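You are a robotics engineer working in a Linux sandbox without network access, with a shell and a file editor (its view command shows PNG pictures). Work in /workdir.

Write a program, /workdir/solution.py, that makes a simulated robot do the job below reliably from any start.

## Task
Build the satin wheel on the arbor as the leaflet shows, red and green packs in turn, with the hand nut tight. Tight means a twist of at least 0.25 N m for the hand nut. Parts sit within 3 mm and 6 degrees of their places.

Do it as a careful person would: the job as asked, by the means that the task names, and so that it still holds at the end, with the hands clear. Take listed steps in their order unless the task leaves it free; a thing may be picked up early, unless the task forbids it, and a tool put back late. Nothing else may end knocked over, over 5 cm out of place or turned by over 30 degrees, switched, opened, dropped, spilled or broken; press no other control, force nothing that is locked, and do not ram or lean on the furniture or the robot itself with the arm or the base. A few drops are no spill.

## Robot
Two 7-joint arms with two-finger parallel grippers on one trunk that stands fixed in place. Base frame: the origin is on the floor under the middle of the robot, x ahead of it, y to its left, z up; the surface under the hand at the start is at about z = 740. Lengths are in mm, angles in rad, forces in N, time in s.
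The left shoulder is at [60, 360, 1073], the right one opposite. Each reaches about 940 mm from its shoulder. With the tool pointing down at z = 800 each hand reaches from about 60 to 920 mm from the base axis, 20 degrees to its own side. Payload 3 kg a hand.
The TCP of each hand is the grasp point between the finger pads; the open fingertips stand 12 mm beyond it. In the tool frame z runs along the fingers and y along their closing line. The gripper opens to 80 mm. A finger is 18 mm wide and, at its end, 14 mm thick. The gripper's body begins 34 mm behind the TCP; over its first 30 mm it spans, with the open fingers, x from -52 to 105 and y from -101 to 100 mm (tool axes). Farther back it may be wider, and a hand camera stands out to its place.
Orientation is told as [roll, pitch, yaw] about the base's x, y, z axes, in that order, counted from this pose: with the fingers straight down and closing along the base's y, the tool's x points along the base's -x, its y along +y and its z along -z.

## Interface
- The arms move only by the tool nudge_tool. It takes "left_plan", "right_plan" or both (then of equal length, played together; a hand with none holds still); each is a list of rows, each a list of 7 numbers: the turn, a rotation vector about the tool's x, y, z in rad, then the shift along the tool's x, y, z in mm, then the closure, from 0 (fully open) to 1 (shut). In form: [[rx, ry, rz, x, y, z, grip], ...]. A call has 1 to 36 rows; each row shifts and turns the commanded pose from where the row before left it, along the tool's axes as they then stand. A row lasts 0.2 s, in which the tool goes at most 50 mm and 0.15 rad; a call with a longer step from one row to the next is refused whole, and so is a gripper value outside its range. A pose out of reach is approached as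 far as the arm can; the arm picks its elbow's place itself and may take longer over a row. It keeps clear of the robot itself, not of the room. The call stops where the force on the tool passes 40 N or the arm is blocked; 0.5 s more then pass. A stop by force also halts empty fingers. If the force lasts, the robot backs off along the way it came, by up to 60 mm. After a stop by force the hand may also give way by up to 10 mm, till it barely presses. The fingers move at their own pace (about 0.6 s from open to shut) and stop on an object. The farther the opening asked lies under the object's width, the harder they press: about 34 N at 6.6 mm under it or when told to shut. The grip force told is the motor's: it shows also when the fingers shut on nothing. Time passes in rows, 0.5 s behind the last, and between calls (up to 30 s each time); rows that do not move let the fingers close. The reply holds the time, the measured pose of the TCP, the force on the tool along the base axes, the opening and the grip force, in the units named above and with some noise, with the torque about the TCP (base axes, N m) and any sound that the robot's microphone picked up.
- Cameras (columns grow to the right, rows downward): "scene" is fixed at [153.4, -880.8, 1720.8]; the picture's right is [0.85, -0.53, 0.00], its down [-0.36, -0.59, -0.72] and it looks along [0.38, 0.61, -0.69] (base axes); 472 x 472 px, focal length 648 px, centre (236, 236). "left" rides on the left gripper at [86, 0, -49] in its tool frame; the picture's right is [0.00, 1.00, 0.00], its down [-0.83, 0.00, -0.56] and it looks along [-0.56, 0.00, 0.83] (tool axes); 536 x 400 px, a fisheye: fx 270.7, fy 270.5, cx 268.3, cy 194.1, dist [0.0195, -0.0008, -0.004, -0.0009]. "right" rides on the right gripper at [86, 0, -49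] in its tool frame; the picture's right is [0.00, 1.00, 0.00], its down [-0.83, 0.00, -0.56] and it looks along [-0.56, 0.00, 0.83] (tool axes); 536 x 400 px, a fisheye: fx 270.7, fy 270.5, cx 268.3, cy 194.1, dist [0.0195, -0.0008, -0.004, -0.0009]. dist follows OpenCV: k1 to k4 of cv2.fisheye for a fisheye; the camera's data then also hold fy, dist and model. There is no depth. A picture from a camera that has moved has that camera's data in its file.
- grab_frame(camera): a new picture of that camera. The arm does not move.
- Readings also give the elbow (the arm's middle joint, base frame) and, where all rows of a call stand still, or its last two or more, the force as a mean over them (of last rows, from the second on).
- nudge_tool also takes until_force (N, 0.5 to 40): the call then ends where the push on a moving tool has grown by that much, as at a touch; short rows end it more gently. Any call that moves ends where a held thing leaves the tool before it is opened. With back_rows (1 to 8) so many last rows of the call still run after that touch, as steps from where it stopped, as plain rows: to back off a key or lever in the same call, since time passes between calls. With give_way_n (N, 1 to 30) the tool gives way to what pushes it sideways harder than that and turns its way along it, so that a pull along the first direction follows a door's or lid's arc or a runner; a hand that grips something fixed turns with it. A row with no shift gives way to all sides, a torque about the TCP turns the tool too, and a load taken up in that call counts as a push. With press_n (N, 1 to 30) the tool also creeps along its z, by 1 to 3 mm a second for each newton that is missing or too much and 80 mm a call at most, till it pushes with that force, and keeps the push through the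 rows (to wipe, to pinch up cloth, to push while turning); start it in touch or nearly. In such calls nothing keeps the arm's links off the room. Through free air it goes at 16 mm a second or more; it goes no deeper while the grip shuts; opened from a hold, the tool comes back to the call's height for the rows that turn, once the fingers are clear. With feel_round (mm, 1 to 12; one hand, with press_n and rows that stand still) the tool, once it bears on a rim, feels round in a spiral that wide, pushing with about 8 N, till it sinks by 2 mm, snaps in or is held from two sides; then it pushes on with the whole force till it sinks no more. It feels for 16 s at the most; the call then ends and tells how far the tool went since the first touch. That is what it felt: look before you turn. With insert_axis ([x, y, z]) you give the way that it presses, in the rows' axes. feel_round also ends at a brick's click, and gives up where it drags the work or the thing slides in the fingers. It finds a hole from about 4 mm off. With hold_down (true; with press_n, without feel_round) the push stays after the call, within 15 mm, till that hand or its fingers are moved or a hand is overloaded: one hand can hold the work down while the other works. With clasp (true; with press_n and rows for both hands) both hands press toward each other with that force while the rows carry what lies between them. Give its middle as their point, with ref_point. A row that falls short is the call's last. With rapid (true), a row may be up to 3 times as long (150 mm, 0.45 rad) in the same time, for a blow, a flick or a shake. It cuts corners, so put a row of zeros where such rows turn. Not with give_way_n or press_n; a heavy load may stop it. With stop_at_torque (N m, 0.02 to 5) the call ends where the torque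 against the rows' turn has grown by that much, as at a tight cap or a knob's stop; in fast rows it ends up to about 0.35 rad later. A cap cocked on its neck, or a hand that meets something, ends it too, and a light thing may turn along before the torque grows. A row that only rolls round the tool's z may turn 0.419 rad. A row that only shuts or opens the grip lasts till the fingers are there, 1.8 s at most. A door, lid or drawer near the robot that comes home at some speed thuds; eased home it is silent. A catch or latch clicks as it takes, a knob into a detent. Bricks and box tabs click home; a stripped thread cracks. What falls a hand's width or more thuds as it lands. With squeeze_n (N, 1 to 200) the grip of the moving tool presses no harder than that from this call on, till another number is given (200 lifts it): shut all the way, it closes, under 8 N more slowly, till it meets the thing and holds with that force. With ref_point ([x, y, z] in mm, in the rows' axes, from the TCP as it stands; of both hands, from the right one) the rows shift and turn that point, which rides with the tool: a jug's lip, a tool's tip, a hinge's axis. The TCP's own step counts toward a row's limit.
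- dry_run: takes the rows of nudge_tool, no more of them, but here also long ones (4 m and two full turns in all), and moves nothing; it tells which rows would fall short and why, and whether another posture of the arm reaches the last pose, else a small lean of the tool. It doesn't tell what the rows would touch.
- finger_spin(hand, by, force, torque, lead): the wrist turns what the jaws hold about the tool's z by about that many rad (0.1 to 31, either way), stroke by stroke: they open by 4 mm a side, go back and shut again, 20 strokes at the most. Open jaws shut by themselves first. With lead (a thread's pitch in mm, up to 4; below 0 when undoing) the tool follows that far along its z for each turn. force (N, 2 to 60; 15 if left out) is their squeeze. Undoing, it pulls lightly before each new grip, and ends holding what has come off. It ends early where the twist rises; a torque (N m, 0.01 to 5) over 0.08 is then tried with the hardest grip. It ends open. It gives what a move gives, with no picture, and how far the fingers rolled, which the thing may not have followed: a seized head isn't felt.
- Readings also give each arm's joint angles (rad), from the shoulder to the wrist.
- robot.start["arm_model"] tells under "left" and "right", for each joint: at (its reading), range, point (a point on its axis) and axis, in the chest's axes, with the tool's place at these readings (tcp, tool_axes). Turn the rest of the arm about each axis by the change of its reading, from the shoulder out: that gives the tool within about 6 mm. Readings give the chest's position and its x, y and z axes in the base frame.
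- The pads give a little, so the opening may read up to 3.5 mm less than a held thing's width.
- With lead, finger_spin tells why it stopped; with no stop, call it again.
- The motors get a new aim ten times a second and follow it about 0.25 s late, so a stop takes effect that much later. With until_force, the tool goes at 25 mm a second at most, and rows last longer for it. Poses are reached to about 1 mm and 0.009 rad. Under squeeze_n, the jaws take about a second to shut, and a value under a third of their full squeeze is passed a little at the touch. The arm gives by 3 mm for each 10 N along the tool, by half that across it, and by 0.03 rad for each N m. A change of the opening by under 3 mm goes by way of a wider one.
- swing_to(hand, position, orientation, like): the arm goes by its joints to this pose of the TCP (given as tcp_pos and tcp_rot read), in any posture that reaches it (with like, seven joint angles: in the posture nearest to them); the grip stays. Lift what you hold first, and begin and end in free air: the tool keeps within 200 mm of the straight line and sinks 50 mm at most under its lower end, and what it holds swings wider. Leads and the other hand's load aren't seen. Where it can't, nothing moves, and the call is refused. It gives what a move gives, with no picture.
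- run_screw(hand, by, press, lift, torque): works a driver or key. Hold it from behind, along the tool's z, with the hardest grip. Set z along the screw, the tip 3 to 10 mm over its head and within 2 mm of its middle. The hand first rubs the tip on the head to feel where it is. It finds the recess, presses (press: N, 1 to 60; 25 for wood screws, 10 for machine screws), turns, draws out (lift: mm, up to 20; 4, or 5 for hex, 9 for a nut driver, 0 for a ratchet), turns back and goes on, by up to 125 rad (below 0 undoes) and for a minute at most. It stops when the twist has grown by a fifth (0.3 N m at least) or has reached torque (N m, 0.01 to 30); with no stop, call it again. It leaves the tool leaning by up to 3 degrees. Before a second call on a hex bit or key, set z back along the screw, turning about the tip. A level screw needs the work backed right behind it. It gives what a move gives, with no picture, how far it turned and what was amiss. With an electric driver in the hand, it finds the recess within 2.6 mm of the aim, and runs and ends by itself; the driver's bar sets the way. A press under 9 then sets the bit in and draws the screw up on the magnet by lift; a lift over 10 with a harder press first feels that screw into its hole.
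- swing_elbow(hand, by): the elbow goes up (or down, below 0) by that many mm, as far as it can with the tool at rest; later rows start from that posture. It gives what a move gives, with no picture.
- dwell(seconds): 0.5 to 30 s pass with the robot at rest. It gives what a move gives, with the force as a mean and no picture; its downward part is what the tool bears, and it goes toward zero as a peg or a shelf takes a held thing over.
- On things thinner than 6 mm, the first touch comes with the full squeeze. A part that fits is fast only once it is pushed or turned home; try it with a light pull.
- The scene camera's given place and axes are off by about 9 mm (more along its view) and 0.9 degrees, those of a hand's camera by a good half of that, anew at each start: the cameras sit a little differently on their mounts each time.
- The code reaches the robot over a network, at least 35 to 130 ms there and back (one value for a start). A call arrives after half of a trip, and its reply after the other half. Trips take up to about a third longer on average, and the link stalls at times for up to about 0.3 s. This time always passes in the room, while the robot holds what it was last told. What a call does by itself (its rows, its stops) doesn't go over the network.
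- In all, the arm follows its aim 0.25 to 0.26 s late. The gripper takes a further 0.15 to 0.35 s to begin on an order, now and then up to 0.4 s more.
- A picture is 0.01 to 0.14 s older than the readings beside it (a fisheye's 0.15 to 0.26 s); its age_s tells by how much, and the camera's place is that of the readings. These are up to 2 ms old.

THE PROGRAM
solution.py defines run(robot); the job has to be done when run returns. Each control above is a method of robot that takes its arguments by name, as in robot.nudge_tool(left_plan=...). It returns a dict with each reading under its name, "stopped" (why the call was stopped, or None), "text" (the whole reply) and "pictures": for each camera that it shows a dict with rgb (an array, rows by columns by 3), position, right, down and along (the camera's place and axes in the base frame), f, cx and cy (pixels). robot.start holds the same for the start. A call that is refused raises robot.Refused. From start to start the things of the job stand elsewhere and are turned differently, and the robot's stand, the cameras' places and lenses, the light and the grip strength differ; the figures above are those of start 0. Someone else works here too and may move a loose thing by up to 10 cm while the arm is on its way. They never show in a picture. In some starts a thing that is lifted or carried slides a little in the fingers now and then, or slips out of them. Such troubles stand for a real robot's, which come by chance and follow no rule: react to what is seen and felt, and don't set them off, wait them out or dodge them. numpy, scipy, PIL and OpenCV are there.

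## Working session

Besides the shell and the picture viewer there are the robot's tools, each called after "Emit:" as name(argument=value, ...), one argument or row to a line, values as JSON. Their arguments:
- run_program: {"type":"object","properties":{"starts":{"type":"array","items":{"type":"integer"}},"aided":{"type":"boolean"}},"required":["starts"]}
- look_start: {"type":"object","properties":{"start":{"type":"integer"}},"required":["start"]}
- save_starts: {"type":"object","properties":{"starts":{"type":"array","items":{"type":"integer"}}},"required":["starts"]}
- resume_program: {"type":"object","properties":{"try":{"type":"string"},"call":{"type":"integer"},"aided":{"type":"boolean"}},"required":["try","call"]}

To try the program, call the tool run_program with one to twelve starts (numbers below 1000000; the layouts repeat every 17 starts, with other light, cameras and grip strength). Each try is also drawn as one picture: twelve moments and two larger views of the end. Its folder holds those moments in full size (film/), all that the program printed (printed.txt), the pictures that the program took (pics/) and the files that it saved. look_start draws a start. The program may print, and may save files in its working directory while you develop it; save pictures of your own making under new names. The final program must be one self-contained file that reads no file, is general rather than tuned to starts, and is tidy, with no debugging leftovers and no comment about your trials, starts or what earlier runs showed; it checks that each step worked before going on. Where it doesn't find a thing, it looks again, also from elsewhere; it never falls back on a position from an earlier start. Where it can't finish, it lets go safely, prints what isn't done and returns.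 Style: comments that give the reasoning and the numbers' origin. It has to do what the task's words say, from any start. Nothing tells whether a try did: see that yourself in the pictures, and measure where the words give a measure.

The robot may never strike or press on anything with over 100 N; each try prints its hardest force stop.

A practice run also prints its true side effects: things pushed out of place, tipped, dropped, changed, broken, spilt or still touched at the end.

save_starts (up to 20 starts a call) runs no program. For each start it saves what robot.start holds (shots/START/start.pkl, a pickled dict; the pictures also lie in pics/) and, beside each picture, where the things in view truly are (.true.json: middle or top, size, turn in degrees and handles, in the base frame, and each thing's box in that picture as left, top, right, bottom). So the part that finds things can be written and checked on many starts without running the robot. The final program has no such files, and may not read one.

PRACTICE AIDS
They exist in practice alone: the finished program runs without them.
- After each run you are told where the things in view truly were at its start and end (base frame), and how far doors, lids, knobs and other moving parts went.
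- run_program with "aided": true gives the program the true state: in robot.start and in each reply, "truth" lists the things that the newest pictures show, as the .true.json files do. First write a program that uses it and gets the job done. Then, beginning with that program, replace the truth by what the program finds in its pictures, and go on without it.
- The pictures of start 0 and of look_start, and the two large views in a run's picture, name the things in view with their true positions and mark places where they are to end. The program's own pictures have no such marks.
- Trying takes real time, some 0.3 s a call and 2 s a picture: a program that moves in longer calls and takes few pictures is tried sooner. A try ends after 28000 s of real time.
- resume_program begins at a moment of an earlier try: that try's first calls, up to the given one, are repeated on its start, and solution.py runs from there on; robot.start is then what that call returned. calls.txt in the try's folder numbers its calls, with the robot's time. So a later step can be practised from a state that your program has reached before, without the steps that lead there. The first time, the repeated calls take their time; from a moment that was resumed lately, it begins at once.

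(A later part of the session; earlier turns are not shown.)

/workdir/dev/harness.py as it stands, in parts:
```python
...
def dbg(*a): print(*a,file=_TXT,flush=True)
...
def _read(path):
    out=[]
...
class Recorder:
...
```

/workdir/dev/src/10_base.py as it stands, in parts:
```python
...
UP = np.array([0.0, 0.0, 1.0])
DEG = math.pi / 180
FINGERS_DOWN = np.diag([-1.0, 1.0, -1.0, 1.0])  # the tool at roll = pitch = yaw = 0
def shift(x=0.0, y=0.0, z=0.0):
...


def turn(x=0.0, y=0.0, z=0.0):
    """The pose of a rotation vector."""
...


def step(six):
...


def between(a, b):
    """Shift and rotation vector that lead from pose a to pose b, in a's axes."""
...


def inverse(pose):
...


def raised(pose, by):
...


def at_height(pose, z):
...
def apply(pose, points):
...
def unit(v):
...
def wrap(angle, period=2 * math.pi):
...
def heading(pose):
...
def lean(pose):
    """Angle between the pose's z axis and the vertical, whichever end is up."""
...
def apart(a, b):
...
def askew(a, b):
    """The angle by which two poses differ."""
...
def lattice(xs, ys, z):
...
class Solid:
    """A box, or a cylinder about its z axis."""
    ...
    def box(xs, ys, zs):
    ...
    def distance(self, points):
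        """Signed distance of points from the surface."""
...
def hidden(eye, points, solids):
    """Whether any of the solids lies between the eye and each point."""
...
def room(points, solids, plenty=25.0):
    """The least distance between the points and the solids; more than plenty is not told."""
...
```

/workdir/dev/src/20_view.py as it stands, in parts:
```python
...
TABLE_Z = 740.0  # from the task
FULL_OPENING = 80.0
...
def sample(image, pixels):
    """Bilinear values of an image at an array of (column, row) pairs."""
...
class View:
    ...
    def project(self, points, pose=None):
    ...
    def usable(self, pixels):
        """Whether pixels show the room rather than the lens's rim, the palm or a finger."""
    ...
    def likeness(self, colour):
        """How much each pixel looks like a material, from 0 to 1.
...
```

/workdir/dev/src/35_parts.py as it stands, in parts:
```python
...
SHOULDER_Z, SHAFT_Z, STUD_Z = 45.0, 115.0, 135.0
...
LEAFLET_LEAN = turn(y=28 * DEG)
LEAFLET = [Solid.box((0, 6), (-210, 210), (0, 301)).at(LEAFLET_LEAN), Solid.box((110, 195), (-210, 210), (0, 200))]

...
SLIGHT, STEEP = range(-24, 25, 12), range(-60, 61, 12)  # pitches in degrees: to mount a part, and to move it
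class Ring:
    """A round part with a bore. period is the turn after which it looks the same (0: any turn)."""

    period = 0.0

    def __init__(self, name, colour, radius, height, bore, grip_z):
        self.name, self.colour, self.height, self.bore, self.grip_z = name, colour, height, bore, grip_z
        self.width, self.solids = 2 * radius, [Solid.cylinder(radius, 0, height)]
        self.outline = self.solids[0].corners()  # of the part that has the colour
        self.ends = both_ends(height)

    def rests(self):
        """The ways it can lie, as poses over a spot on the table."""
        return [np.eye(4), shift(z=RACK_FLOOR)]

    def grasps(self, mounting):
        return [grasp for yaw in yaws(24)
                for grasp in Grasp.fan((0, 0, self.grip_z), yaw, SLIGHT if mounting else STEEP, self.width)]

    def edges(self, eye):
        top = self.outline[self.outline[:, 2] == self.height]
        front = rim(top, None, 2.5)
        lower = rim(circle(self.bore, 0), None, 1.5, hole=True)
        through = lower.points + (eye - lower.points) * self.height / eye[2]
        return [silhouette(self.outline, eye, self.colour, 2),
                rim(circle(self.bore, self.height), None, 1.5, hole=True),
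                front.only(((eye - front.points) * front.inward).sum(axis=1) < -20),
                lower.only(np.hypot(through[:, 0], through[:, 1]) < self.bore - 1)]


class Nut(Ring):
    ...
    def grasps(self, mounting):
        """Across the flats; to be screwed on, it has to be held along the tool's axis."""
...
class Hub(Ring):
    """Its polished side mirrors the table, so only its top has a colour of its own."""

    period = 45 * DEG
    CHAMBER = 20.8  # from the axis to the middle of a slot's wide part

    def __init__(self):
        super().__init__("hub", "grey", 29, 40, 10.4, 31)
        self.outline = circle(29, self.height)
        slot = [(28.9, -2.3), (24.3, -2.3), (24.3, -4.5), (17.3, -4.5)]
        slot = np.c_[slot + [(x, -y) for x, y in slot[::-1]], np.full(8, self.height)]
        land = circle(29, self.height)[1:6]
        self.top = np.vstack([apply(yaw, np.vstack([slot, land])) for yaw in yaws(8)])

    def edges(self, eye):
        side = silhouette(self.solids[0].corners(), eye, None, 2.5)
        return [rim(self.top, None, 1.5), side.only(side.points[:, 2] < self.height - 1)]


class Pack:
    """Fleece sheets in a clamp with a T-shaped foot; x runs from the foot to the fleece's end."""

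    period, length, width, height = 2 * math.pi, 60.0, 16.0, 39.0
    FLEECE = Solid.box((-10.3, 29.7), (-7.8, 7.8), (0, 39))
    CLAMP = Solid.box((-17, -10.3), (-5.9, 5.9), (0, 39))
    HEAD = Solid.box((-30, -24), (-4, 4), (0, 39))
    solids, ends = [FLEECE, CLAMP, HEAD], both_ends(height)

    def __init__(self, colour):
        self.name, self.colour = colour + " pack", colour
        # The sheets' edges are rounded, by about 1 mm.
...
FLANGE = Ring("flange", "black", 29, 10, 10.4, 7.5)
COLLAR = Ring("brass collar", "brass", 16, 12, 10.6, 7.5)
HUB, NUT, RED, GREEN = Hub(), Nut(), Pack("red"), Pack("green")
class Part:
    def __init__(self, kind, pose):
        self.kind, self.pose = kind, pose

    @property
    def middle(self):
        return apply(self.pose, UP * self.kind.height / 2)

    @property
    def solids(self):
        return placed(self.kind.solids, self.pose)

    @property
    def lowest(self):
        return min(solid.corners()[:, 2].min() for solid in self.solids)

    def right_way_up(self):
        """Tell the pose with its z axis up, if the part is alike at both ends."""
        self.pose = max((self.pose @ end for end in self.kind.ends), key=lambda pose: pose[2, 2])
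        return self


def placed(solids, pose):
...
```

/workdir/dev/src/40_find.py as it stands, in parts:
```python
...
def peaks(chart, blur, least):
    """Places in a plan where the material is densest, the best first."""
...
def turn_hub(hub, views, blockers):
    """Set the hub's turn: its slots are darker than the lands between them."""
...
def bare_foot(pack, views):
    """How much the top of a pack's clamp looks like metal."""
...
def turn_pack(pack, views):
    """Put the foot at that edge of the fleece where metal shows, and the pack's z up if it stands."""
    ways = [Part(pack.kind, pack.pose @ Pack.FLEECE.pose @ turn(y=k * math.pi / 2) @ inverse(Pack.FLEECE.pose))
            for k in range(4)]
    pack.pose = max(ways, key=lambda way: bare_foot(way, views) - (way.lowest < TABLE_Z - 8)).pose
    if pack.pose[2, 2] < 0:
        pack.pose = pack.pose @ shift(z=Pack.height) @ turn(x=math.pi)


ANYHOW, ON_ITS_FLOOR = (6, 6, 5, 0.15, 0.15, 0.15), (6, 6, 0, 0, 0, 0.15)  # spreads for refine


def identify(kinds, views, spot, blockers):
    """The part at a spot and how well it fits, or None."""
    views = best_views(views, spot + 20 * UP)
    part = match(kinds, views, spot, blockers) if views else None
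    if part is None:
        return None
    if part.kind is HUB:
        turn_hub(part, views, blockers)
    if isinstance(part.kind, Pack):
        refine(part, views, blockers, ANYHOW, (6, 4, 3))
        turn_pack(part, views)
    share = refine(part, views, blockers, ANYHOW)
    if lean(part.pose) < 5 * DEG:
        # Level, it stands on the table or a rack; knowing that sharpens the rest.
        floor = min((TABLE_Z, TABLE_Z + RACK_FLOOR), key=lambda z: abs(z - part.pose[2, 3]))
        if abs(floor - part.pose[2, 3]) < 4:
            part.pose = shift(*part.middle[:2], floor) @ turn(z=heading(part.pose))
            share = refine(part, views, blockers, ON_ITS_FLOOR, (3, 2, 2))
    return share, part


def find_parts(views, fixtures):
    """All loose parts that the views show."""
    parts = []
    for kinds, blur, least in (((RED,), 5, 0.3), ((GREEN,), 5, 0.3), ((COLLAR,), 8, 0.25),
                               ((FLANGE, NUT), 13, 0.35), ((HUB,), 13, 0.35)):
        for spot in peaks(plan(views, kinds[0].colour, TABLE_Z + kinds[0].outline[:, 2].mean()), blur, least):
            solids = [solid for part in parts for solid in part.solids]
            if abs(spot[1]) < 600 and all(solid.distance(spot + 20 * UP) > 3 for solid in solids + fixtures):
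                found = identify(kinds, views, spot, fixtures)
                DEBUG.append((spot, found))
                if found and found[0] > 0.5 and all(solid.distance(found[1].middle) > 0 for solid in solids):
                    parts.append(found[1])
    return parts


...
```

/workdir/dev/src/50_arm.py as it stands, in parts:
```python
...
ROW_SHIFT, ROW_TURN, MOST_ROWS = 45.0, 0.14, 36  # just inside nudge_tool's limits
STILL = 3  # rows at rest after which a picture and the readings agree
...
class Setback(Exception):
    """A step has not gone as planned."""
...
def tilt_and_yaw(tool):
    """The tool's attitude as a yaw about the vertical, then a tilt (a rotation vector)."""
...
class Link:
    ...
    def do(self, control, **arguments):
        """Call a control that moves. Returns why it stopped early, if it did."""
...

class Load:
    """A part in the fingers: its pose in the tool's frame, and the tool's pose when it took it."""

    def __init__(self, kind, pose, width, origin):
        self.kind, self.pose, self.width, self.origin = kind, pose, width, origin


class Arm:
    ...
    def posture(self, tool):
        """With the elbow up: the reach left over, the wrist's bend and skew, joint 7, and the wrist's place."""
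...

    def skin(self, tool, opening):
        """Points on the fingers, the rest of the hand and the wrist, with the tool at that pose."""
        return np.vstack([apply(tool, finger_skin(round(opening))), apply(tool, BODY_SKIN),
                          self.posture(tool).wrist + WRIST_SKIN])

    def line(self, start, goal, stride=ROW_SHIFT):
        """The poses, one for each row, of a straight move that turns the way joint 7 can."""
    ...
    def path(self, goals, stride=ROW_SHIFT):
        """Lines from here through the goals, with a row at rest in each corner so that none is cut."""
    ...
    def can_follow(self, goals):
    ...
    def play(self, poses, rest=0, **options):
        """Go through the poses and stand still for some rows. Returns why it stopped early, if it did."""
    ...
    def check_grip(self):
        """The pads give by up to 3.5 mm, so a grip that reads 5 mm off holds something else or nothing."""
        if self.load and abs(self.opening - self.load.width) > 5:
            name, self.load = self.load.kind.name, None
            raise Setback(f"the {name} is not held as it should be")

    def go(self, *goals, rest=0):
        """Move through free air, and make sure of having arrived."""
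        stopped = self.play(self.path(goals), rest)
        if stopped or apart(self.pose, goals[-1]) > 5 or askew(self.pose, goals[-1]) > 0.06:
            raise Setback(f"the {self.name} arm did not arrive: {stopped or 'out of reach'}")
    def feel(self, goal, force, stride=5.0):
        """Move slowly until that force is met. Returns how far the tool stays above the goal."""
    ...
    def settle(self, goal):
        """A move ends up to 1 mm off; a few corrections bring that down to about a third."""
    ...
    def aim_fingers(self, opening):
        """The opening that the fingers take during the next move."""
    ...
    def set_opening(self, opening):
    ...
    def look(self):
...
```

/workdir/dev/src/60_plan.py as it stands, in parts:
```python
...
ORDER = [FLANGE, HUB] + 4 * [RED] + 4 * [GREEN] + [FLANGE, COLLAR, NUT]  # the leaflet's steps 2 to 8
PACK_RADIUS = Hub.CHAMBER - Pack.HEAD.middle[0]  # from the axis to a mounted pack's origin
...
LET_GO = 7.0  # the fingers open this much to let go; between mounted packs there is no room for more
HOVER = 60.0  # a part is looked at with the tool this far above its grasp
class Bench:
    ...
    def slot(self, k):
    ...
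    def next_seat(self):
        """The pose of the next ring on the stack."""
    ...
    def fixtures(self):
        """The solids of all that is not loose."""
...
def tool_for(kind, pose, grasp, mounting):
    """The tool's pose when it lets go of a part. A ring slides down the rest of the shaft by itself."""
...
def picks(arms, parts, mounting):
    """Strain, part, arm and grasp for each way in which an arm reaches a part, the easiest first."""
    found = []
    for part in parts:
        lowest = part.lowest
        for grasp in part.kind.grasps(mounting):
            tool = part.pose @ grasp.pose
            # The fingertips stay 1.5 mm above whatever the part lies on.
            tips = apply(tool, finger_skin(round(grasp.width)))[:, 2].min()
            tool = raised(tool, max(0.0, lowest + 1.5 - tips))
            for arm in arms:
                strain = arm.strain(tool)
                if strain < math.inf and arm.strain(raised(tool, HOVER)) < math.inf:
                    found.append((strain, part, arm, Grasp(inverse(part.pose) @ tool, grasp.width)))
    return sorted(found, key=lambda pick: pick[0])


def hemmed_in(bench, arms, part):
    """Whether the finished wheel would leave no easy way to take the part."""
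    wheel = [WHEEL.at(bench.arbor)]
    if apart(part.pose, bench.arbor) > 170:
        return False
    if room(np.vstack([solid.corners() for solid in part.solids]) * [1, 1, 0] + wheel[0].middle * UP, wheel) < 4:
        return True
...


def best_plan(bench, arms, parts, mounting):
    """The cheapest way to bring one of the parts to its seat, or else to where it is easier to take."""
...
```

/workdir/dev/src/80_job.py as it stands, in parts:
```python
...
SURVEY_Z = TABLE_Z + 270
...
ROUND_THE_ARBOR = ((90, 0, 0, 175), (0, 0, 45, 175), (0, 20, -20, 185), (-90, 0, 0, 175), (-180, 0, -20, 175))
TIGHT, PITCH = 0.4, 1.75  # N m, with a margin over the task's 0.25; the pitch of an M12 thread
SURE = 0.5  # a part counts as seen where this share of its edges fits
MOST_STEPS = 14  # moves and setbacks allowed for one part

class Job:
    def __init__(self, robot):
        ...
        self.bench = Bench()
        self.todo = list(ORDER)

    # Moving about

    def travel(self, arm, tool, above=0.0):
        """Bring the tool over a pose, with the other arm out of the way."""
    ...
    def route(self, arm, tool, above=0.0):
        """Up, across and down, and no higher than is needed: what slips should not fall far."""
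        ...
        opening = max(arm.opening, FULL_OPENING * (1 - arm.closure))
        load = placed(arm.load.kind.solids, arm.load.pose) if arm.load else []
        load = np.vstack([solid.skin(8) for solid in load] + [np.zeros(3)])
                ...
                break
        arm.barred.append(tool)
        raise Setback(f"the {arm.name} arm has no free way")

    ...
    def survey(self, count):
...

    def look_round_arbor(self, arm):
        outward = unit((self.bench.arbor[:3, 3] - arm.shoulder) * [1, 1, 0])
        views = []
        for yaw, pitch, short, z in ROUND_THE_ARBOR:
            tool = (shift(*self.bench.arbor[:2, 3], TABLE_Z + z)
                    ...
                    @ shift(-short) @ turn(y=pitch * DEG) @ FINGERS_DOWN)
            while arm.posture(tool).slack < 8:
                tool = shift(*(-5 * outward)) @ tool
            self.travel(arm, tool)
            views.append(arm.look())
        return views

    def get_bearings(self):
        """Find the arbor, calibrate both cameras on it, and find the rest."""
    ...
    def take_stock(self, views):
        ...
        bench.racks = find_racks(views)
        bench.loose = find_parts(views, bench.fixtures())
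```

View /workdir/viz/a.png

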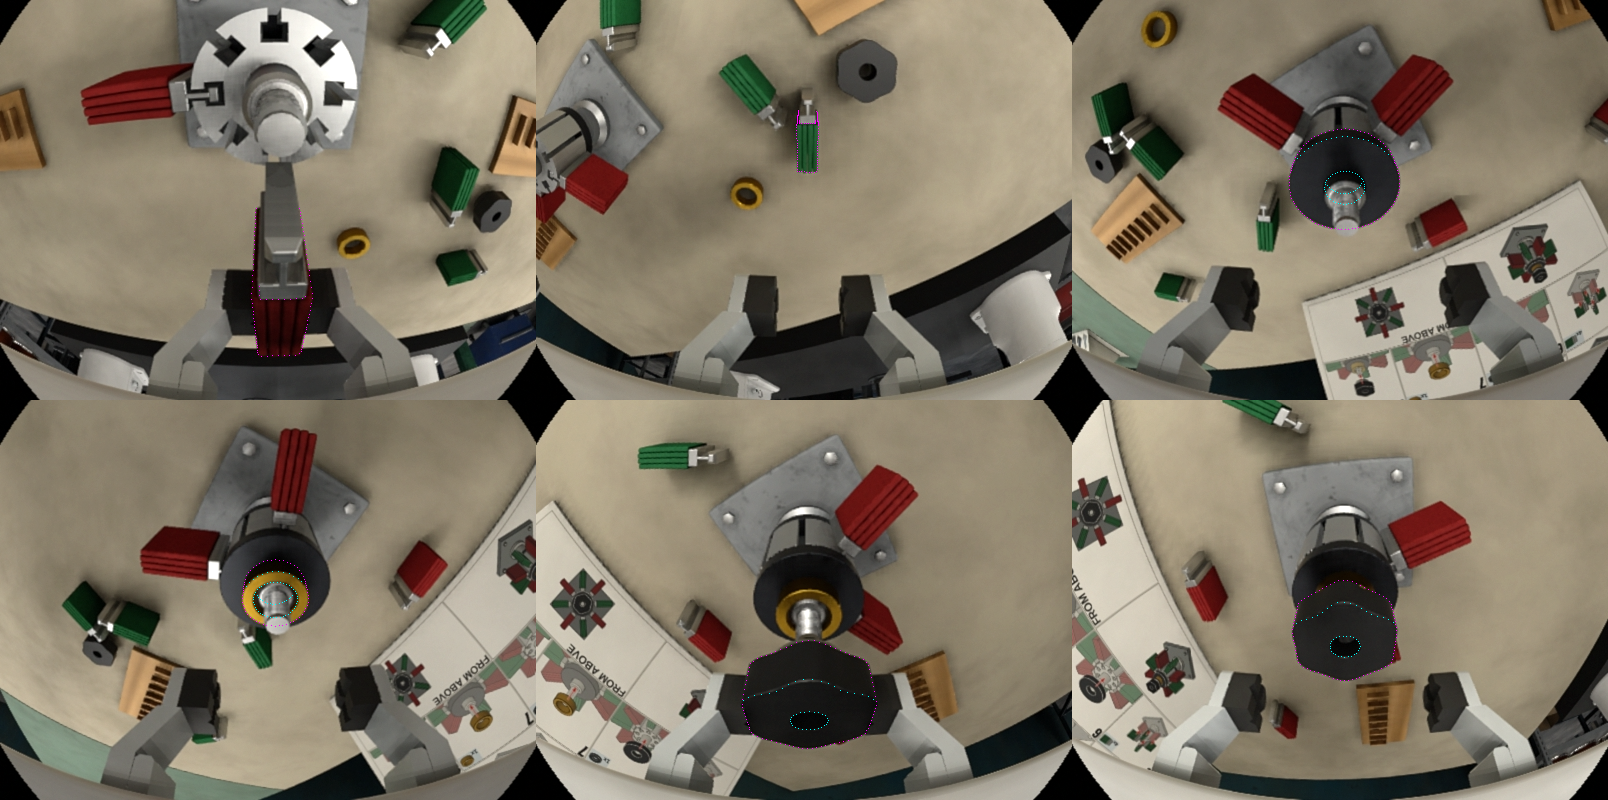

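```bash
cd /workdir; python3 - <<'EOF'
p='/workdir/dev/src/40_find.py'; s=open(p).read()
a=s.index('def find_parts')
s=s[:a]+'''def find_parts(views, fixtures, wanted):
    """The loose parts that the views show: the clearest ones, as many as are wanted of each kind."""
    found = []
    for kinds, blur, least in (((RED,), 5, 0.3), ((GREEN,), 5, 0.3), ((COLLAR,), 8, 0.25),
                               ((FLANGE, NUT), 13, 0.35), ((HUB,), 13, 0.35)):
        if not set(kinds) & set(wanted):
            continue
        for spot in peaks(plan(views, kinds[0].colour, TABLE_Z + kinds[0].outline[:, 2].mean()), blur, least):
            solids = [solid for share, part in found if share > 0.8 for solid in part.solids]
            if abs(spot[1]) < 600 and all(solid.distance(spot + 20 * UP) > 3 for solid in solids + fixtures):
                found += identify(kinds, views, spot, fixtures)
    parts, solids, wanted = [], list(fixtures), list(wanted)
    for share, part in sorted(found, key=lambda item: -item[0]):
        # What would stand inside another thing is a picture on the leaflet, or a part seen twice.
        if part.kind in wanted and share > part.kind.sure and room(part.skin, solids) > -3:
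            wanted.remove(part.kind)
            parts.append(part)
            solids += part.solids
    return parts


'''
s=s.replace('''    """The part at a spot and how well it fits, or None."""''','''    """How well the part at a spot fits, and that part; as a list, which is empty if there is none."""''')
s=s.replace('''    if part is None:
        return None
''','''    if part is None:
        return []
''').replace("    return share, part\n","    return [(share, part)]\n")
s=s.replace('''    pack.pose = max(ways, key=lambda way: bare_foot(way, views) - (way.lowest < TABLE_Z - 8)).pose
    if pack.pose[2, 2] < 0:
        pack.pose = pack.pose @ shift(z=Pack.height) @ turn(x=math.pi)
''','''    pack.pose = max(ways, key=lambda way: bare_foot(way, views) - (way.lowest < TABLE_Z - 8)).right_way_up().pose
''')
s=s.replace('''ANYHOW, ON_ITS_FLOOR = (6, 6, 5, 0.15, 0.15, 0.15), (6, 6, 0, 0, 0, 0.15)  # spreads for refine
''','''# Spreads for refine. Between the pads a part can only slide and pitch, along the tool's axes.
ANYHOW, ON_ITS_FLOOR = (6, 6, 5, 0.15, 0.15, 0.15), (6, 6, 0, 0, 0, 0.15)
ON_THE_ARBOR, IN_THE_FINGERS = (0.4, 0.4, 5, 0.02, 0.02, 0.1), np.array([4, 0.3, 4, 0.01, 0.15, 0.01])
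FROM_CLOSE = (12, 8, 5, 3, 2, 2)  # its reaches for a picture from about 100 mm, where 1 mm is 3 px
''')
open(p,'w').write(s)

p='/workdir/dev/src/35_parts.py'; s=open(p).read()
s=s.replace('''    """A round part with a bore. period is the turn after which it looks the same (0: any turn)."""

    period = 0.0
''','''    """A round part with a bore.

    period is the turn after which it looks the same (0: any turn); sure is the share of its
    edges that has to fit for it to count as seen.
    """

    period, sure = 0.0, 0.6
''').replace("    period = 45 * DEG\n","    period, sure = 45 * DEG, 0.75\n")
s=s.replace("period, length, width, height = 2 * math.pi, 60.0, 16.0, 39.0","period, sure, length, width, height = 2 * math.pi, 0.45, 60.0, 16.0, 39.0")
s=s.replace('''    @property
    def lowest(self):
        return min(solid.corners()[:, 2].min() for solid in self.solids)
''','''    @property
    def skin(self):
        return np.vstack([solid.skin(8) for solid in self.solids])

    @property
    def lowest(self):
        return self.skin[:, 2].min()
''')
s=s.replace('''Solid.box((110, 195), (-210, 210), (0, 200))]''','''Solid.box((110, 195), (-210, 210), (0, 200)),
           Solid.box((20, 195), (-210, 210), (0, 35))]''')
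open(p,'w').write(s)

p='/workdir/dev/src/60_plan.py'; s=open(p).read()
s=s.replace("np.vstack([solid.corners() for solid in part.solids]) * [1, 1, 0]","part.skin * [1, 1, 0]")
s=s.replace('''                strain = arm.strain(tool)
                if strain < math.inf and arm.strain(raised(tool, HOVER)) < math.inf:
''','''                strain = arm.strain(tool) + (grasp.width > part.kind.width)  # a pack's ends give less hold
                if strain < math.inf and arm.strain(raised(tool, HOVER)) < math.inf:
''')
open(p,'w').write(s)

p='/workdir/dev/src/50_arm.py'; s=open(p).read()
s=s.replace('''class Load:
    """A part in the fingers: its pose in the tool's frame, and the tool's pose when it took it."""

    def __init__(self, kind, pose, width, origin):
        self.kind, self.pose, self.width, self.origin = kind, pose, width, origin
''','''class Load(Part):
    """A part in the fingers: its pose in the tool's frame, and the tool's pose when it took it."""

    def __init__(self, kind, pose, width, origin):
        super().__init__(kind, pose)
        self.width, self.origin = width, origin
''')
s=s.replace('''    def skin(self, tool, opening):''','''    def drawn_in(self, tool):
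        """The pose, moved toward the shoulder if the arm would have to stretch for it."""
        while self.posture(tool).slack < 5:
            tool = shift(*(3 * unit((self.shoulder - tool[:3, 3]) * [1, 1, 0]))) @ tool
        return tool

    def skin(self, tool, opening):''')
s=s.replace('''            name, self.load = self.load.kind.name, None
            raise Setback(f"the {name} is not held as it should be")

    def go(self, *goals, rest=0):
        """Move through free air, and make sure of having arrived."""
        stopped = self.play(self.path(goals), rest)
''','''            name, self.load.width = self.load.kind.name, self.opening
            if self.opening < 3:
                self.load = None
            raise Setback(f"the {name} is not held as it should be")

    def go(self, *goals, stride=ROW_SHIFT, rest=0):
        """Move through free air, and make sure of having arrived."""
        stopped = self.play(self.path(goals, stride), rest)
''')
open(p,'w').write(s)

p='/workdir/dev/src/80_job.py'; s=open(p).read()
a=s.index('        load = placed(arm.load'); b=s.index("        arm.barred.append(tool)")
s=s[:a]+'''        load = arm.load.skin if arm.load else np.zeros((1, 3))
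        for z in np.arange(min(start[2, 3], goal[2, 3]), TABLE_Z + 400, 20):
            corners = [pose if pose[2, 3] >= z else arm.drawn_in(at_height(pose, z)) for pose in (start, goal)]
            if all(room(np.vstack([arm.skin(pose, opening), apply(pose, load)]), solids) > 18
                   for pose in corners + arm.line(*corners)):
                if arm.can_follow(corners + [goal, tool]):
                    return arm.go(*corners, goal, rest=STILL)
                break
'''+s[b:]
s=s.replace('''            while arm.posture(tool).slack < 8:
                tool = shift(*(-5 * outward)) @ tool
            self.travel(arm, tool)
''','''            self.travel(arm, arm.drawn_in(tool))
''')
s=s.replace("find_parts(views, bench.fixtures())","find_parts(views, bench.fixtures(), self.todo)")
s=s.replace('''    def look_round_arbor(self, arm):''','''    def look_round_arbor(self, arm, poses=ROUND_THE_ARBOR):''').replace("in ROUND_THE_ARBOR:","in poses:")
s=s.replace('SURE = 0.5  # a part counts as seen where this share of its edges fits\n','')
s=s.replace('''        self.todo = list(ORDER)
''','''        self.todo = list(ORDER)
        self.setbacks, self.in_doubt = 0, False
''')
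s=s.rstrip('\n')+'''

    def read_wheel(self, views, held=()):
        """Bring the wheel's turn up to date: the slots give it within 45 degrees, the packs' colours the rest."""
        bench = self.bench
        blockers = [solid for solid in bench.fixtures() if solid.middle[2] > bench.hub.middle[2] + 1
                    or solid.extent[2] > HUB.height] + list(held)
        hub = Part(HUB, bench.hub.pose)
        turn_hub(hub, views, blockers)
        if refine(hub, views, blockers, (0.3, 0.3, 0, 0, 0, 0.1), (6, 4, 3, 2, 2)) < HUB.sure:
            raise Setback("the hub's slots are not seen")

        def agreement(pose):
            total = 0.0
            for (k, kind), view in itertools.product(bench.packs.items(), views):
                top = apply(pose @ turn(z=k * Hub.period), lattice(np.arange(42, 75, 4), [0], Pack.height)[:, 0])
                pixels = view.project(top)
                seen = view.usable(pixels) & ~hidden(view.eye, top, blockers)
                total += (seen * (sample(view.likeness(kind.colour), pixels) - 0.7)).clip(None, 0).mean()
            return total

        ways = [hub.pose @ turn(z=k * Hub.period) for k in range(8)]
        best = max(ways, key=lambda pose: agreement(pose) + 0.3 * (pose is ways[0]))
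        bench.hub.pose = shift(*best[:2, 3], bench.hub.pose[2, 3]) @ turn(z=heading(best))

    def find_on_arbor(self, kind, seat, views):
        """The part, if the pictures show one on that seat or stuck on the way down to it."""
        for z in range(0, 45, 8):
            part = Part(kind, raised(seat, z))
            if kind is HUB:
                turn_hub(part, views, self.bench.fixtures())
            if refine(part, views, self.bench.fixtures(), ON_THE_ARBOR) > kind.sure:
                return part
        return None

    def check_mounted(self, views, slots):
        """Whether the next part is on its seat now. One that is stuck above it counts as loose."""
        bench, kind = self.bench, self.todo[0]
        if isinstance(kind, Pack):
            self.read_wheel(views)
        for k in slots if isinstance(kind, Pack) else [None]:
            seat = bench.next_seat if k is None else bench.slot(k)
            part = self.find_on_arbor(kind, seat, views)
            if part and apart(part.pose, seat) > 2.5:
                bench.loose.append(part)
            elif part:
                if k is None:
                    bench.rings.append(Part(kind, seat @ turn(z=wrap(heading(part.pose) - heading(seat), Hub.period))))
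                    bench.hub = bench.rings[-1] if kind is HUB else bench.hub
                else:
                    bench.packs[k] = kind
                self.todo.pop(0)
                return True
        return False

    def check_load(self, arm, view):
        """Follow a slide in the fingers. One picture tells depth poorly, so a pose that fits is kept."""
        load, tool = arm.load, arm.pose
        kept = Part(load.kind, tool @ load.pose)
        best, pose = refine(kept, [view], [], IN_THE_FINGERS / 10, (3, 2), tool) + 0.1, kept.pose
        for z, pitch in ((0, 0), (5, 0), (2, 0.2), (2, -0.2)):
            part = Part(load.kind, tool @ shift(z=z) @ turn(y=pitch) @ load.pose)
            share = refine(part, [view], [], IN_THE_FINGERS, FROM_CLOSE, tool)
            if share > best:
                best, pose = share, part.pose
        if best < load.kind.sure:
            raise Setback(f"the {load.kind.name} has shifted in the fingers")
        load.pose = inverse(tool) @ pose

    # Handling

    def take(self, plan):
        """Look at the part from close by, grip it and lift it. False if the look calls for a new plan."""
        arm, part, grasp = plan.arm, plan.part, plan.grasp
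        arm.aim_fingers(plan.opening)
        self.travel(arm, part.pose @ grasp.pose, HOVER)
        expected = part.pose
        if refine(part, [arm.look()], self.bench.blockers(part), ON_ITS_FLOOR, FROM_CLOSE) < part.kind.sure:
            raise Setback(f"the {part.kind.name} is not where it was seen")
        if apart(expected, part.pose) > 4:
            return False
        tool = part.pose @ grasp.pose
        if arm.feel(tool, 10) > 3:
            raise Setback(f"something is in the way to the {part.kind.name}")
        # Shutting centres the part between the pads and squares it to them; the other errors stay.
        error = between(tool, arm.pose) * [1, 0, 1, 0, 1, 0]
        arm.set_opening(0)
        arm.load = Load(part.kind, inverse(grasp.pose @ step(error)), grasp.width, tool)
        self.bench.loose.remove(part)
        arm.check_grip()
        arm.go(raised(tool, HOVER / 2), stride=10)
        return True

    def let_go(self, arm, play, rise=HOVER):
        width, arm.load = arm.load.width, None
        arm.set_opening(width + play)
        arm.go(arm.drawn_in(raised(arm.pose, rise)), rest=STILL)

    def put_down(self, arm, pose):
        """Stand the load on the table."""
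        kind = arm.load.kind
        self.travel(arm, pose @ inverse(arm.load.pose), HOVER / 2)
        self.check_load(arm, arm.look())
        tool = pose @ inverse(arm.load.pose)
        if arm.feel(raised(tool, -0.5), 6) > 3:
            raise Setback(f"the {kind.name} does not come down on the table")
        self.let_go(arm, 16)
        self.bench.loose.append(Part(kind, pose).right_way_up())

    def put_back(self, arm):
        """After a setback: what the hand still holds goes back to where it came from."""
        if arm.load:
            origin = arm.load.origin
            self.travel(arm, origin, HOVER / 2)
            arm.feel(origin, 6)
            self.let_go(arm, 10)
        elif arm.pose[2, 3] < SURVEY_Z - 100:
            arm.set_opening(max(arm.opening, FULL_OPENING * (1 - arm.closure)))
            arm.go(arm.drawn_in(raised(arm.pose, HOVER)))

    def thread(self, arm, end, mouth):
        """Lower the load to the tool pose end. That far above it, it meets the shaft or the slot."""
        if arm.feel(raised(end, mouth + 3), 8) > 2:
            return False
        arm.settle(raised(end, mouth + 3))
        # Slowly at first, as a stop takes effect 0.25 s late.
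        if arm.feel(raised(end, mouth - 5), 8, stride=1.5) > 2:
            down = arm.pose[2, :3] * -1
            arm.play([], 2, press_n=10, feel_round=3, insert_axis=[float(v) for v in down])
            if arm.pose[2, 3] > end[2, 3] + mouth - 5:
                return False
            end = shift(*arm.pose[:2, 3] - end[:2, 3]) @ end
        return arm.pose[2, 3] < end[2, 3] + 1 or arm.feel(end, 10) < 2

    def mount(self, arm, place):
        """Put the load on its seat; a second and a third go each begin with a new look."""
        bench, kind = self.bench, arm.load.kind
        is_pack = isinstance(kind, Pack)

        def seat():
            return bench.slot(place.slot) if is_pack else place.pose

        # The underside has to clear the hub's top, or the stud's.
        clear = (bench.hub.pose[2, 3] + HUB.height if is_pack else TABLE_Z + STUD_Z) + 12 - seat()[2, 3]
        for _ in range(3):
            self.travel(arm, seat() @ inverse(arm.load.pose), clear) if _ == 0 else arm.go(
                raised(seat() @ inverse(arm.load.pose), clear), rest=STILL)
            view = arm.look()
            self.check_load(arm, view)
            if is_pack:
                self.read_wheel([view], placed(arm.load.solids, arm.pose))
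            tool = seat() @ inverse(arm.load.pose)
            if kind is NUT:
                return self.screw_on(arm, tool)
            end = tool_for(kind, seat(), inverse(arm.load.pose), True)
            guide = bench.hub.pose[2, 3] + HUB.height if is_pack else TABLE_Z + SHAFT_Z
            arm.go(raised(tool, clear))
            if self.thread(arm, end, guide - seat()[2, 3] - (end[2, 3] - tool[2, 3])):
                self.let_go(arm, LET_GO, TABLE_Z + 175 - arm.pose[2, 3])
                if not self.check_mounted([arm.look()], [place.slot]):
                    raise Setback(f"the {kind.name} is not seen on its seat")
                return
            arm.go(at_height(arm.pose, tool[2, 3] + clear))
        raise Setback(f"the {kind.name} does not go on")

    def screw_on(self, arm, tool):
        """Set the nut on the stud and run it down until it is tight."""
        axis = at_height(self.bench.arbor, tool[2, 3]) @ turn(z=tilt_and_yaw(tool)[1] - heading(self.bench.arbor))
        axis = axis @ FINGERS_DOWN
        if apart(axis, tool) > 2 or askew(axis, tool) > 3 * DEG:
            raise Setback("the hand nut is not held along the tool's axis")
        start = TABLE_Z + STUD_Z - self.bench.next_seat[2, 3]
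        arm.go(raised(axis, start + 3))
        arm.settle(raised(axis, start + 3))
        arm.feel(raised(axis, start - 8), 5, stride=1.5)
        arm.load = None
        for _ in range(6):
            stopped = self.link.do("finger_spin", hand=arm.name, by=31, lead=PITCH, torque=TIGHT)
            arm.aim_fingers(arm.opening)
            if stopped:
                break
        arm.go(at_height(arm.pose, TABLE_Z + 195), rest=STILL)
        if not (stopped and "torque" in stopped and self.check_mounted([arm.look()], [])):
            raise Setback("the hand nut is not tight")

    def turn_wheel(self, angle):
        """Turn the wheel by one of its packs, which the fingers hold loosely."""
        bench, grasp = self.bench, RED.grasps(True)[len(SLIGHT) // 2].pose
        options = []
        for arm, k in itertools.product(self.arms, bench.packs):
            for part in {wrap(angle)} if abs(angle) < 135 * DEG else {-math.pi / 2, math.pi / 2}:
                arc = [bench.hub.pose @ turn(z=k * Hub.period + share * part) @ shift(PACK_RADIUS) @ grasp
                       for share in np.linspace(0, 1, math.ceil(abs(part) / 0.1) + 1)]
                options.append((max(arm.strain(tool) for tool in arc), arm, arc, part))
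        strain, arm, arc, part = min(options, key=lambda option: option[0])
        if strain == math.inf:
            raise Setback("no pack can be reached to turn the wheel by")
        arm.aim_fingers(Pack.width + LET_GO)
        self.travel(arm, arc[0], HOVER)
        if arm.feel(arc[0], 8) > 3:
            raise Setback("the fingers do not go down between the packs")
        arm.set_opening(Pack.width + 1)
        stopped = arm.play(arc[1:], until_force=15)
        arm.set_opening(Pack.width + LET_GO)
        bench.hub.pose = bench.hub.pose @ turn(z=wrap(tilt_and_yaw(arm.pose)[1] - tilt_and_yaw(arc[0])[1]))
        arm.go(arm.drawn_in(at_height(arm.pose, TABLE_Z + 175)), rest=STILL)
        self.read_wheel([arm.look()])
        if stopped:
            raise Setback("the wheel does not turn freely")

    # The steps

    def advance(self):
        """Do the next thing that brings the job on."""
        bench, kind = self.bench, self.todo[0]
        askance = wrap(bench.wheel_turn, math.pi / 2) if bench.packs else 0.0
        if kind is FLANGE and abs(askance) > 2.5 * DEG:
            return self.turn_wheel(-askance)  # on the leaflet, the red packs point to the plate's sides
        parts, plan = [part for part in bench.loose if part.kind is kind], None
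        if not parts:
            raise Setback(f"no {kind.name} is seen")
        if not bench.packs:
            # What the packs would cover is used first, or else moved out before they go in.
            for part in bench.loose:
                if plan is None and (part.kind is kind or kind is RED) and hemmed_in(bench, self.arms, part):
                    plan = (part.kind is kind and best_plan(bench, self.arms, [part], True)
                            or best_plan(bench, self.arms, [part], False))
        plan = plan or best_plan(bench, self.arms, parts, True) or best_plan(bench, self.arms, parts, False)
        if plan is None:
            raise Setback(f"there is no way to take the {kind.name}")
        if plan.place.wheel_turn:
            self.turn_wheel(plan.place.wheel_turn)
        elif self.take(plan):
            if plan.mounting:
                self.mount(plan.arm, plan.place)
            else:
                self.put_down(plan.arm, plan.place.pose)

    def look_again(self):
        """After a setback: empty the hands, see how far the wheel has got, and find the loose parts anew."""
        bench, kind = self.bench, self.todo[0]
        for arm in self.arms:
            self.put_back(arm)
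        views = self.survey(0)
        if self.setbacks % 2 == 0:
            views += self.survey(1)
        nearer = min(self.arms, key=lambda arm: np.linalg.norm(arm.shoulder - bench.arbor[:3, 3]))
        close = self.look_round_arbor(nearer, ROUND_THE_ARBOR[::3])
        bench.loose = []
        if kind is not NUT:
            self.check_mounted(close, [k for k in range(kind is GREEN, 8, 2) if k not in bench.packs])
        stuck = bench.loose
        self.take_stock(views + close)
        bench.loose += stuck

    def build(self):
        self.get_bearings()
        while self.todo:
            left, self.setbacks = len(self.todo), 0
            for _ in range(MOST_STEPS):
                try:
                    if self.in_doubt:
                        self.look_again()
                        self.in_doubt = False
                    else:
                        self.advance()
                except Setback as setback:
                    print(f"Setback: {setback}.")
                    self.setbacks, self.in_doubt = self.setbacks + 1, True
                if len(self.todo) < left:
                    break
            else:
                raise Setback(f"the {self.todo[0].name} could not be mounted")

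    def withdraw(self):
        """Leave both hands empty, open and clear of the work."""
        for arm in sorted(self.arms, key=lambda arm: arm.pose[2, 3]):
            try:
                self.put_back(arm)
                arm.aim_fingers(FULL_OPENING)
                self.route(arm, arm.rest_pose)
            except Setback as setback:
                print(f"While withdrawing: {setback}.")


def run(robot):
    job = Job(robot)
    try:
        job.build()
        print("The wheel is built and the hand nut is tight.")
    except Setback as setback:
        print(f"Stopped, as {setback}. Not mounted: {', '.join(kind.name for kind in job.todo)}.")
    job.withdraw()
'''
open(p,'w').write(s)
EOF
cat >> dev/harness.py <<'EOF'
_NAMES={'wheel flange':'flange','slotted hub':'hub','red fleece pack':'red pack','green fleece pack':'green pack','brass collar':'brass collar','hand nut':'hand nut'}
_REC=[]
def _vs(part):
    T=[t for t in (_REC[0].truth or []) if _NAMES.get(t['name'])==part.kind.name]
    out=f"{part.middle.round(1)} yaw {heading(part.pose)/DEG:.1f} lean {lean(part.pose)/DEG:.1f}"
    if T:
        t=min(T,key=lambda t:np.linalg.norm(part.middle-t['centre'])); out+=f" ERR {(part.middle-t['centre']).round(1)} dyaw {wrap(heading(part.pose)/DEG-t['yaw'],part.kind.period/DEG) if part.kind.period else 0:.1f} tilt {t['tilt']}"
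    return out
_refine=refine
def refine(part,views,blockers,spread,*a,**k):
    p0=part.pose; r=_refine(part,views,blockers,spread,*a,**k); who=traceback.extract_stack()[-2].name
    if who!='identify': dbg('   fit',who,part.kind.name,round(float(r),2),'moved',(between(p0,part.pose)*[1,1,1,57.3,57.3,57.3]).round(1),_vs(part))
    return r
_take=Job.take
def _tk(self,plan):
    dbg('PLAN',plan.part.kind.name,plan.part.middle.round(),plan.arm.name,'mount' if plan.mounting else 'restage',plan.place.pose[:3,3].round(),'slot',plan.place.slot,'w',plan.grasp.width,plan.opening,'tilt',round(lean(plan.part.pose@plan.grasp.pose)/DEG),round(lean(plan.place.pose@plan.grasp.pose)/DEG))
    return _take(self,plan)
Job.take=_tk
_tw=Job.turn_wheel
def _t(self,a): dbg('TURN',round(a/DEG,1)); return _tw(self,a)
Job.turn_wheel=_t
_ts=Job.take_stock
def _s(self,v):
    _ts(self,v); dbg('STOCK',[(p.kind.name[:3],*p.middle.round().astype(int).tolist(),round(lean(p.pose)/DEG)) for p in self.bench.loose],'racks',len(self.bench.racks))
Job.take_stock=_s
_run=run
def run(robot):
    np.set_printoptions(suppress=True)
    old=()
    if os.path.exists('/workdir/dev/resume.txt'):
        name,n=open('/workdir/dev/resume.txt').read().split(); old=_read(f'/workdir/runs/{name}/rec.pkl')[:int(n)+1]
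    _REC.append(Recorder(robot,old)); _run(_REC[0])
EOF
dev/build.sh dev/harness.py
```

```text
(no output)
```

Emit:
run_program(
  starts=[5,10],
  aided=true,
)

```text
start 5: the program ran to its end; ended at 1085 s after 677 calls; force stops 0; side effects: none; picture: runs/010_start5/film.png
truly, at the start (base frame, mm): wheel flange middle [491.0, 142.0, 745.0], turned -97.0 degrees; wheel flange middle [488.0, -50.0, 745.0], turned -5.0 degrees; slotted hub middle [783.0, 121.0, 760.0], turned 127.0 degrees; red fleece pack middle [592.0, 494.0, 760.0], turned -90.0 degrees; red fleece pack middle [811.0, 412.0, 760.0], turned 54.0 degrees; red fleece pack middle [746.0, 220.0, 760.0], turned -31.0 degrees; red fleece pack middle [467.0, 172.0, 760.0], turned 24.0 degrees; green fleece pack middle [804.0, -241.0, 760.0], turned 78.0 degrees; green fleece pack middle [705.0, -100.0, 760.0], turned -16.0 degrees; green fleece pack middle [494.0, -253.0, 760.0], turned -71.0 degrees; green fleece pack middle [796.0, -328.0, 760.0], turned 49.0 degrees; brass collar middle [665.0, 183.0, 746.0], turned 50.0 degrees; hand nut middle [543.0, -154.0, 753.0], turned -107.0 degrees; pack rack middle [635.0, 340.0, 748.0], turned -90.0 degrees; pack rack middle [635.0, -280.0, 748.0], turned -90.0 degrees
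truly, at the end (base frame, mm): wheel flange middle [670.0, 30.0, 790.0], turned -98.0 degrees; wheel flange middle [488.0, -50.0, 745.0], turned -5.0 degrees; slotted hub middle [670.0, 30.0, 815.0], turned 45.0 degrees; red fleece pack middle [717.0, 31.0, 814.0], turned 0.0 degrees; red fleece pack middle [622.0, 30.0, 814.0], turned -180.0 degrees; red fleece pack middle [670.0, -17.0, 814.0], turned -90.0 degrees; red fleece pack middle [670.0, 78.0, 814.0], turned 90.0 degrees; green fleece pack middle [804.0, -241.0, 760.0], turned 78.0 degrees; green fleece pack middle [705.0, -100.0, 760.0], turned -16.0 degrees; green fleece pack middle [496.0, -249.0, 760.0], turned -70.0 degrees; green fleece pack middle [636.0, 64.0, 814.0], turned 135.0 degrees; brass collar middle [665.0, 183.0, 746.0], turned 50.0 degrees; hand nut middle [543.0, -154.0, 753.0], turned -107.0 degrees; pack rack middle [635.0, 340.0, 748.0], turned -90.0 degrees; pack rack middle [635.0, -280.0, 748.0], turned -90.0 degrees
Setback: the flange is not seen on its seat.
Setback: the green pack has shifted in the fingers.
Setback: the green pack is not where it was seen.
Setback: the green pack has shifted in the fingers.
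Setback: the green pack has shifted in the fingers.
Setback: the green pack is not where it was seen.
Setback: the green pack is not held as it should be.
Setback: the green pack has shifted in the fingers.
Stopped, as the green pack could not be mounted. Not mounted: green pack, green pack, green pack, flange, brass collar, hand nut.

start 10: the program ran to its end; ended at 780 s after 512 calls; force stops 0; side effects: none; picture: runs/010_start10/film.png
truly, at the start (base frame, mm): wheel flange middle [524.0, 217.0, 745.0], turned -20.0 degrees; wheel flange middle [626.0, -89.0, 745.0], turned -107.0 degrees; slotted hub middle [484.0, -11.0, 760.0], turned 163.0 degrees; red fleece pack middle [823.0, 156.0, 760.0], turned -1.0 degrees; red fleece pack middle [717.0, 317.0, 760.0], turned -108.0 degrees; red fleece pack middle [571.0, 452.0, 760.0], turned 174.0 degrees; red fleece pack middle [722.0, 222.0, 760.0], turned -82.0 degrees; green fleece pack middle [566.0, -428.0, 760.0], turned -93.0 degrees; green fleece pack middle [432.0, -86.0, 760.0], turned -29.0 degrees; green fleece pack middle [637.0, -304.0, 768.0], turned 137.0 degrees; green fleece pack middle [732.0, -432.0, 760.0], turned 143.0 degrees; brass collar middle [733.0, -96.0, 746.0], turned 83.0 degrees; hand nut middle [811.0, -341.0, 753.0], turned -30.0 degrees; pack rack middle [635.0, 340.0, 748.0], turned -90.0 degrees; pack rack middle [649.0, -244.0, 748.0], turned -64.0 degrees
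truly, at the end (base frame, mm): wheel flange middle [670.0, 30.0, 790.0], turned -2.0 degrees; wheel flange middle [626.0, -89.0, 745.0], turned -107.0 degrees; slotted hub middle [670.0, 30.0, 815.0], turned -91.0 degrees; red fleece pack middle [669.0, -17.0, 814.0], turned -91.0 degrees; red fleece pack middle [671.0, 78.0, 814.0], turned 89.0 degrees; red fleece pack middle [717.0, 32.0, 815.0], turned 3.0 degrees; green fleece pack middle [566.0, -428.0, 760.0], turned -93.0 degrees; green fleece pack middle [432.0, -86.0, 760.0], turned -29.0 degrees; green fleece pack middle [637.0, -304.0, 768.0], turned 137.0 degrees; green fleece pack middle [732.0, -432.0, 760.0], turned 143.0 degrees; brass collar middle [733.0, -96.0, 746.0], turned 83.0 degrees; hand nut middle [811.0, -341.0, 753.0], turned -30.0 degrees; pack rack middle [635.0, 340.0, 748.0], turned -90.0 degrees
Setback: the flange is not seen on its seat.
Setback: the left arm has no free way.
Setback: the left arm did not arrive: out of reach.
Setback: the right arm did not arrive: out of reach.
Setback: the red pack does not come down on the table.
Setback: the left arm did not arrive: out of reach.
Setback: the right arm did not arrive: out of reach.
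Setback: the right arm did not arrive: out of reach.
Setback: the right arm did not arrive: out of reach.
Setback: the right arm did not arrive: out of reach.
Setback: the left arm did not arrive: out of reach.
Setback: the right arm did not arrive: out of reach.
Setback: the left arm did not arrive: out of reach.
Setback: the left arm did not arrive: out of reach.
Setback: the left arm did not arrive: out of reach.
Setback: the left arm did not arrive: out of reach.
Stopped, as the red pack could not be mounted. Not mounted: red pack, green pack, green pack, green pack, green pack, flange, brass collar, hand nut.
```

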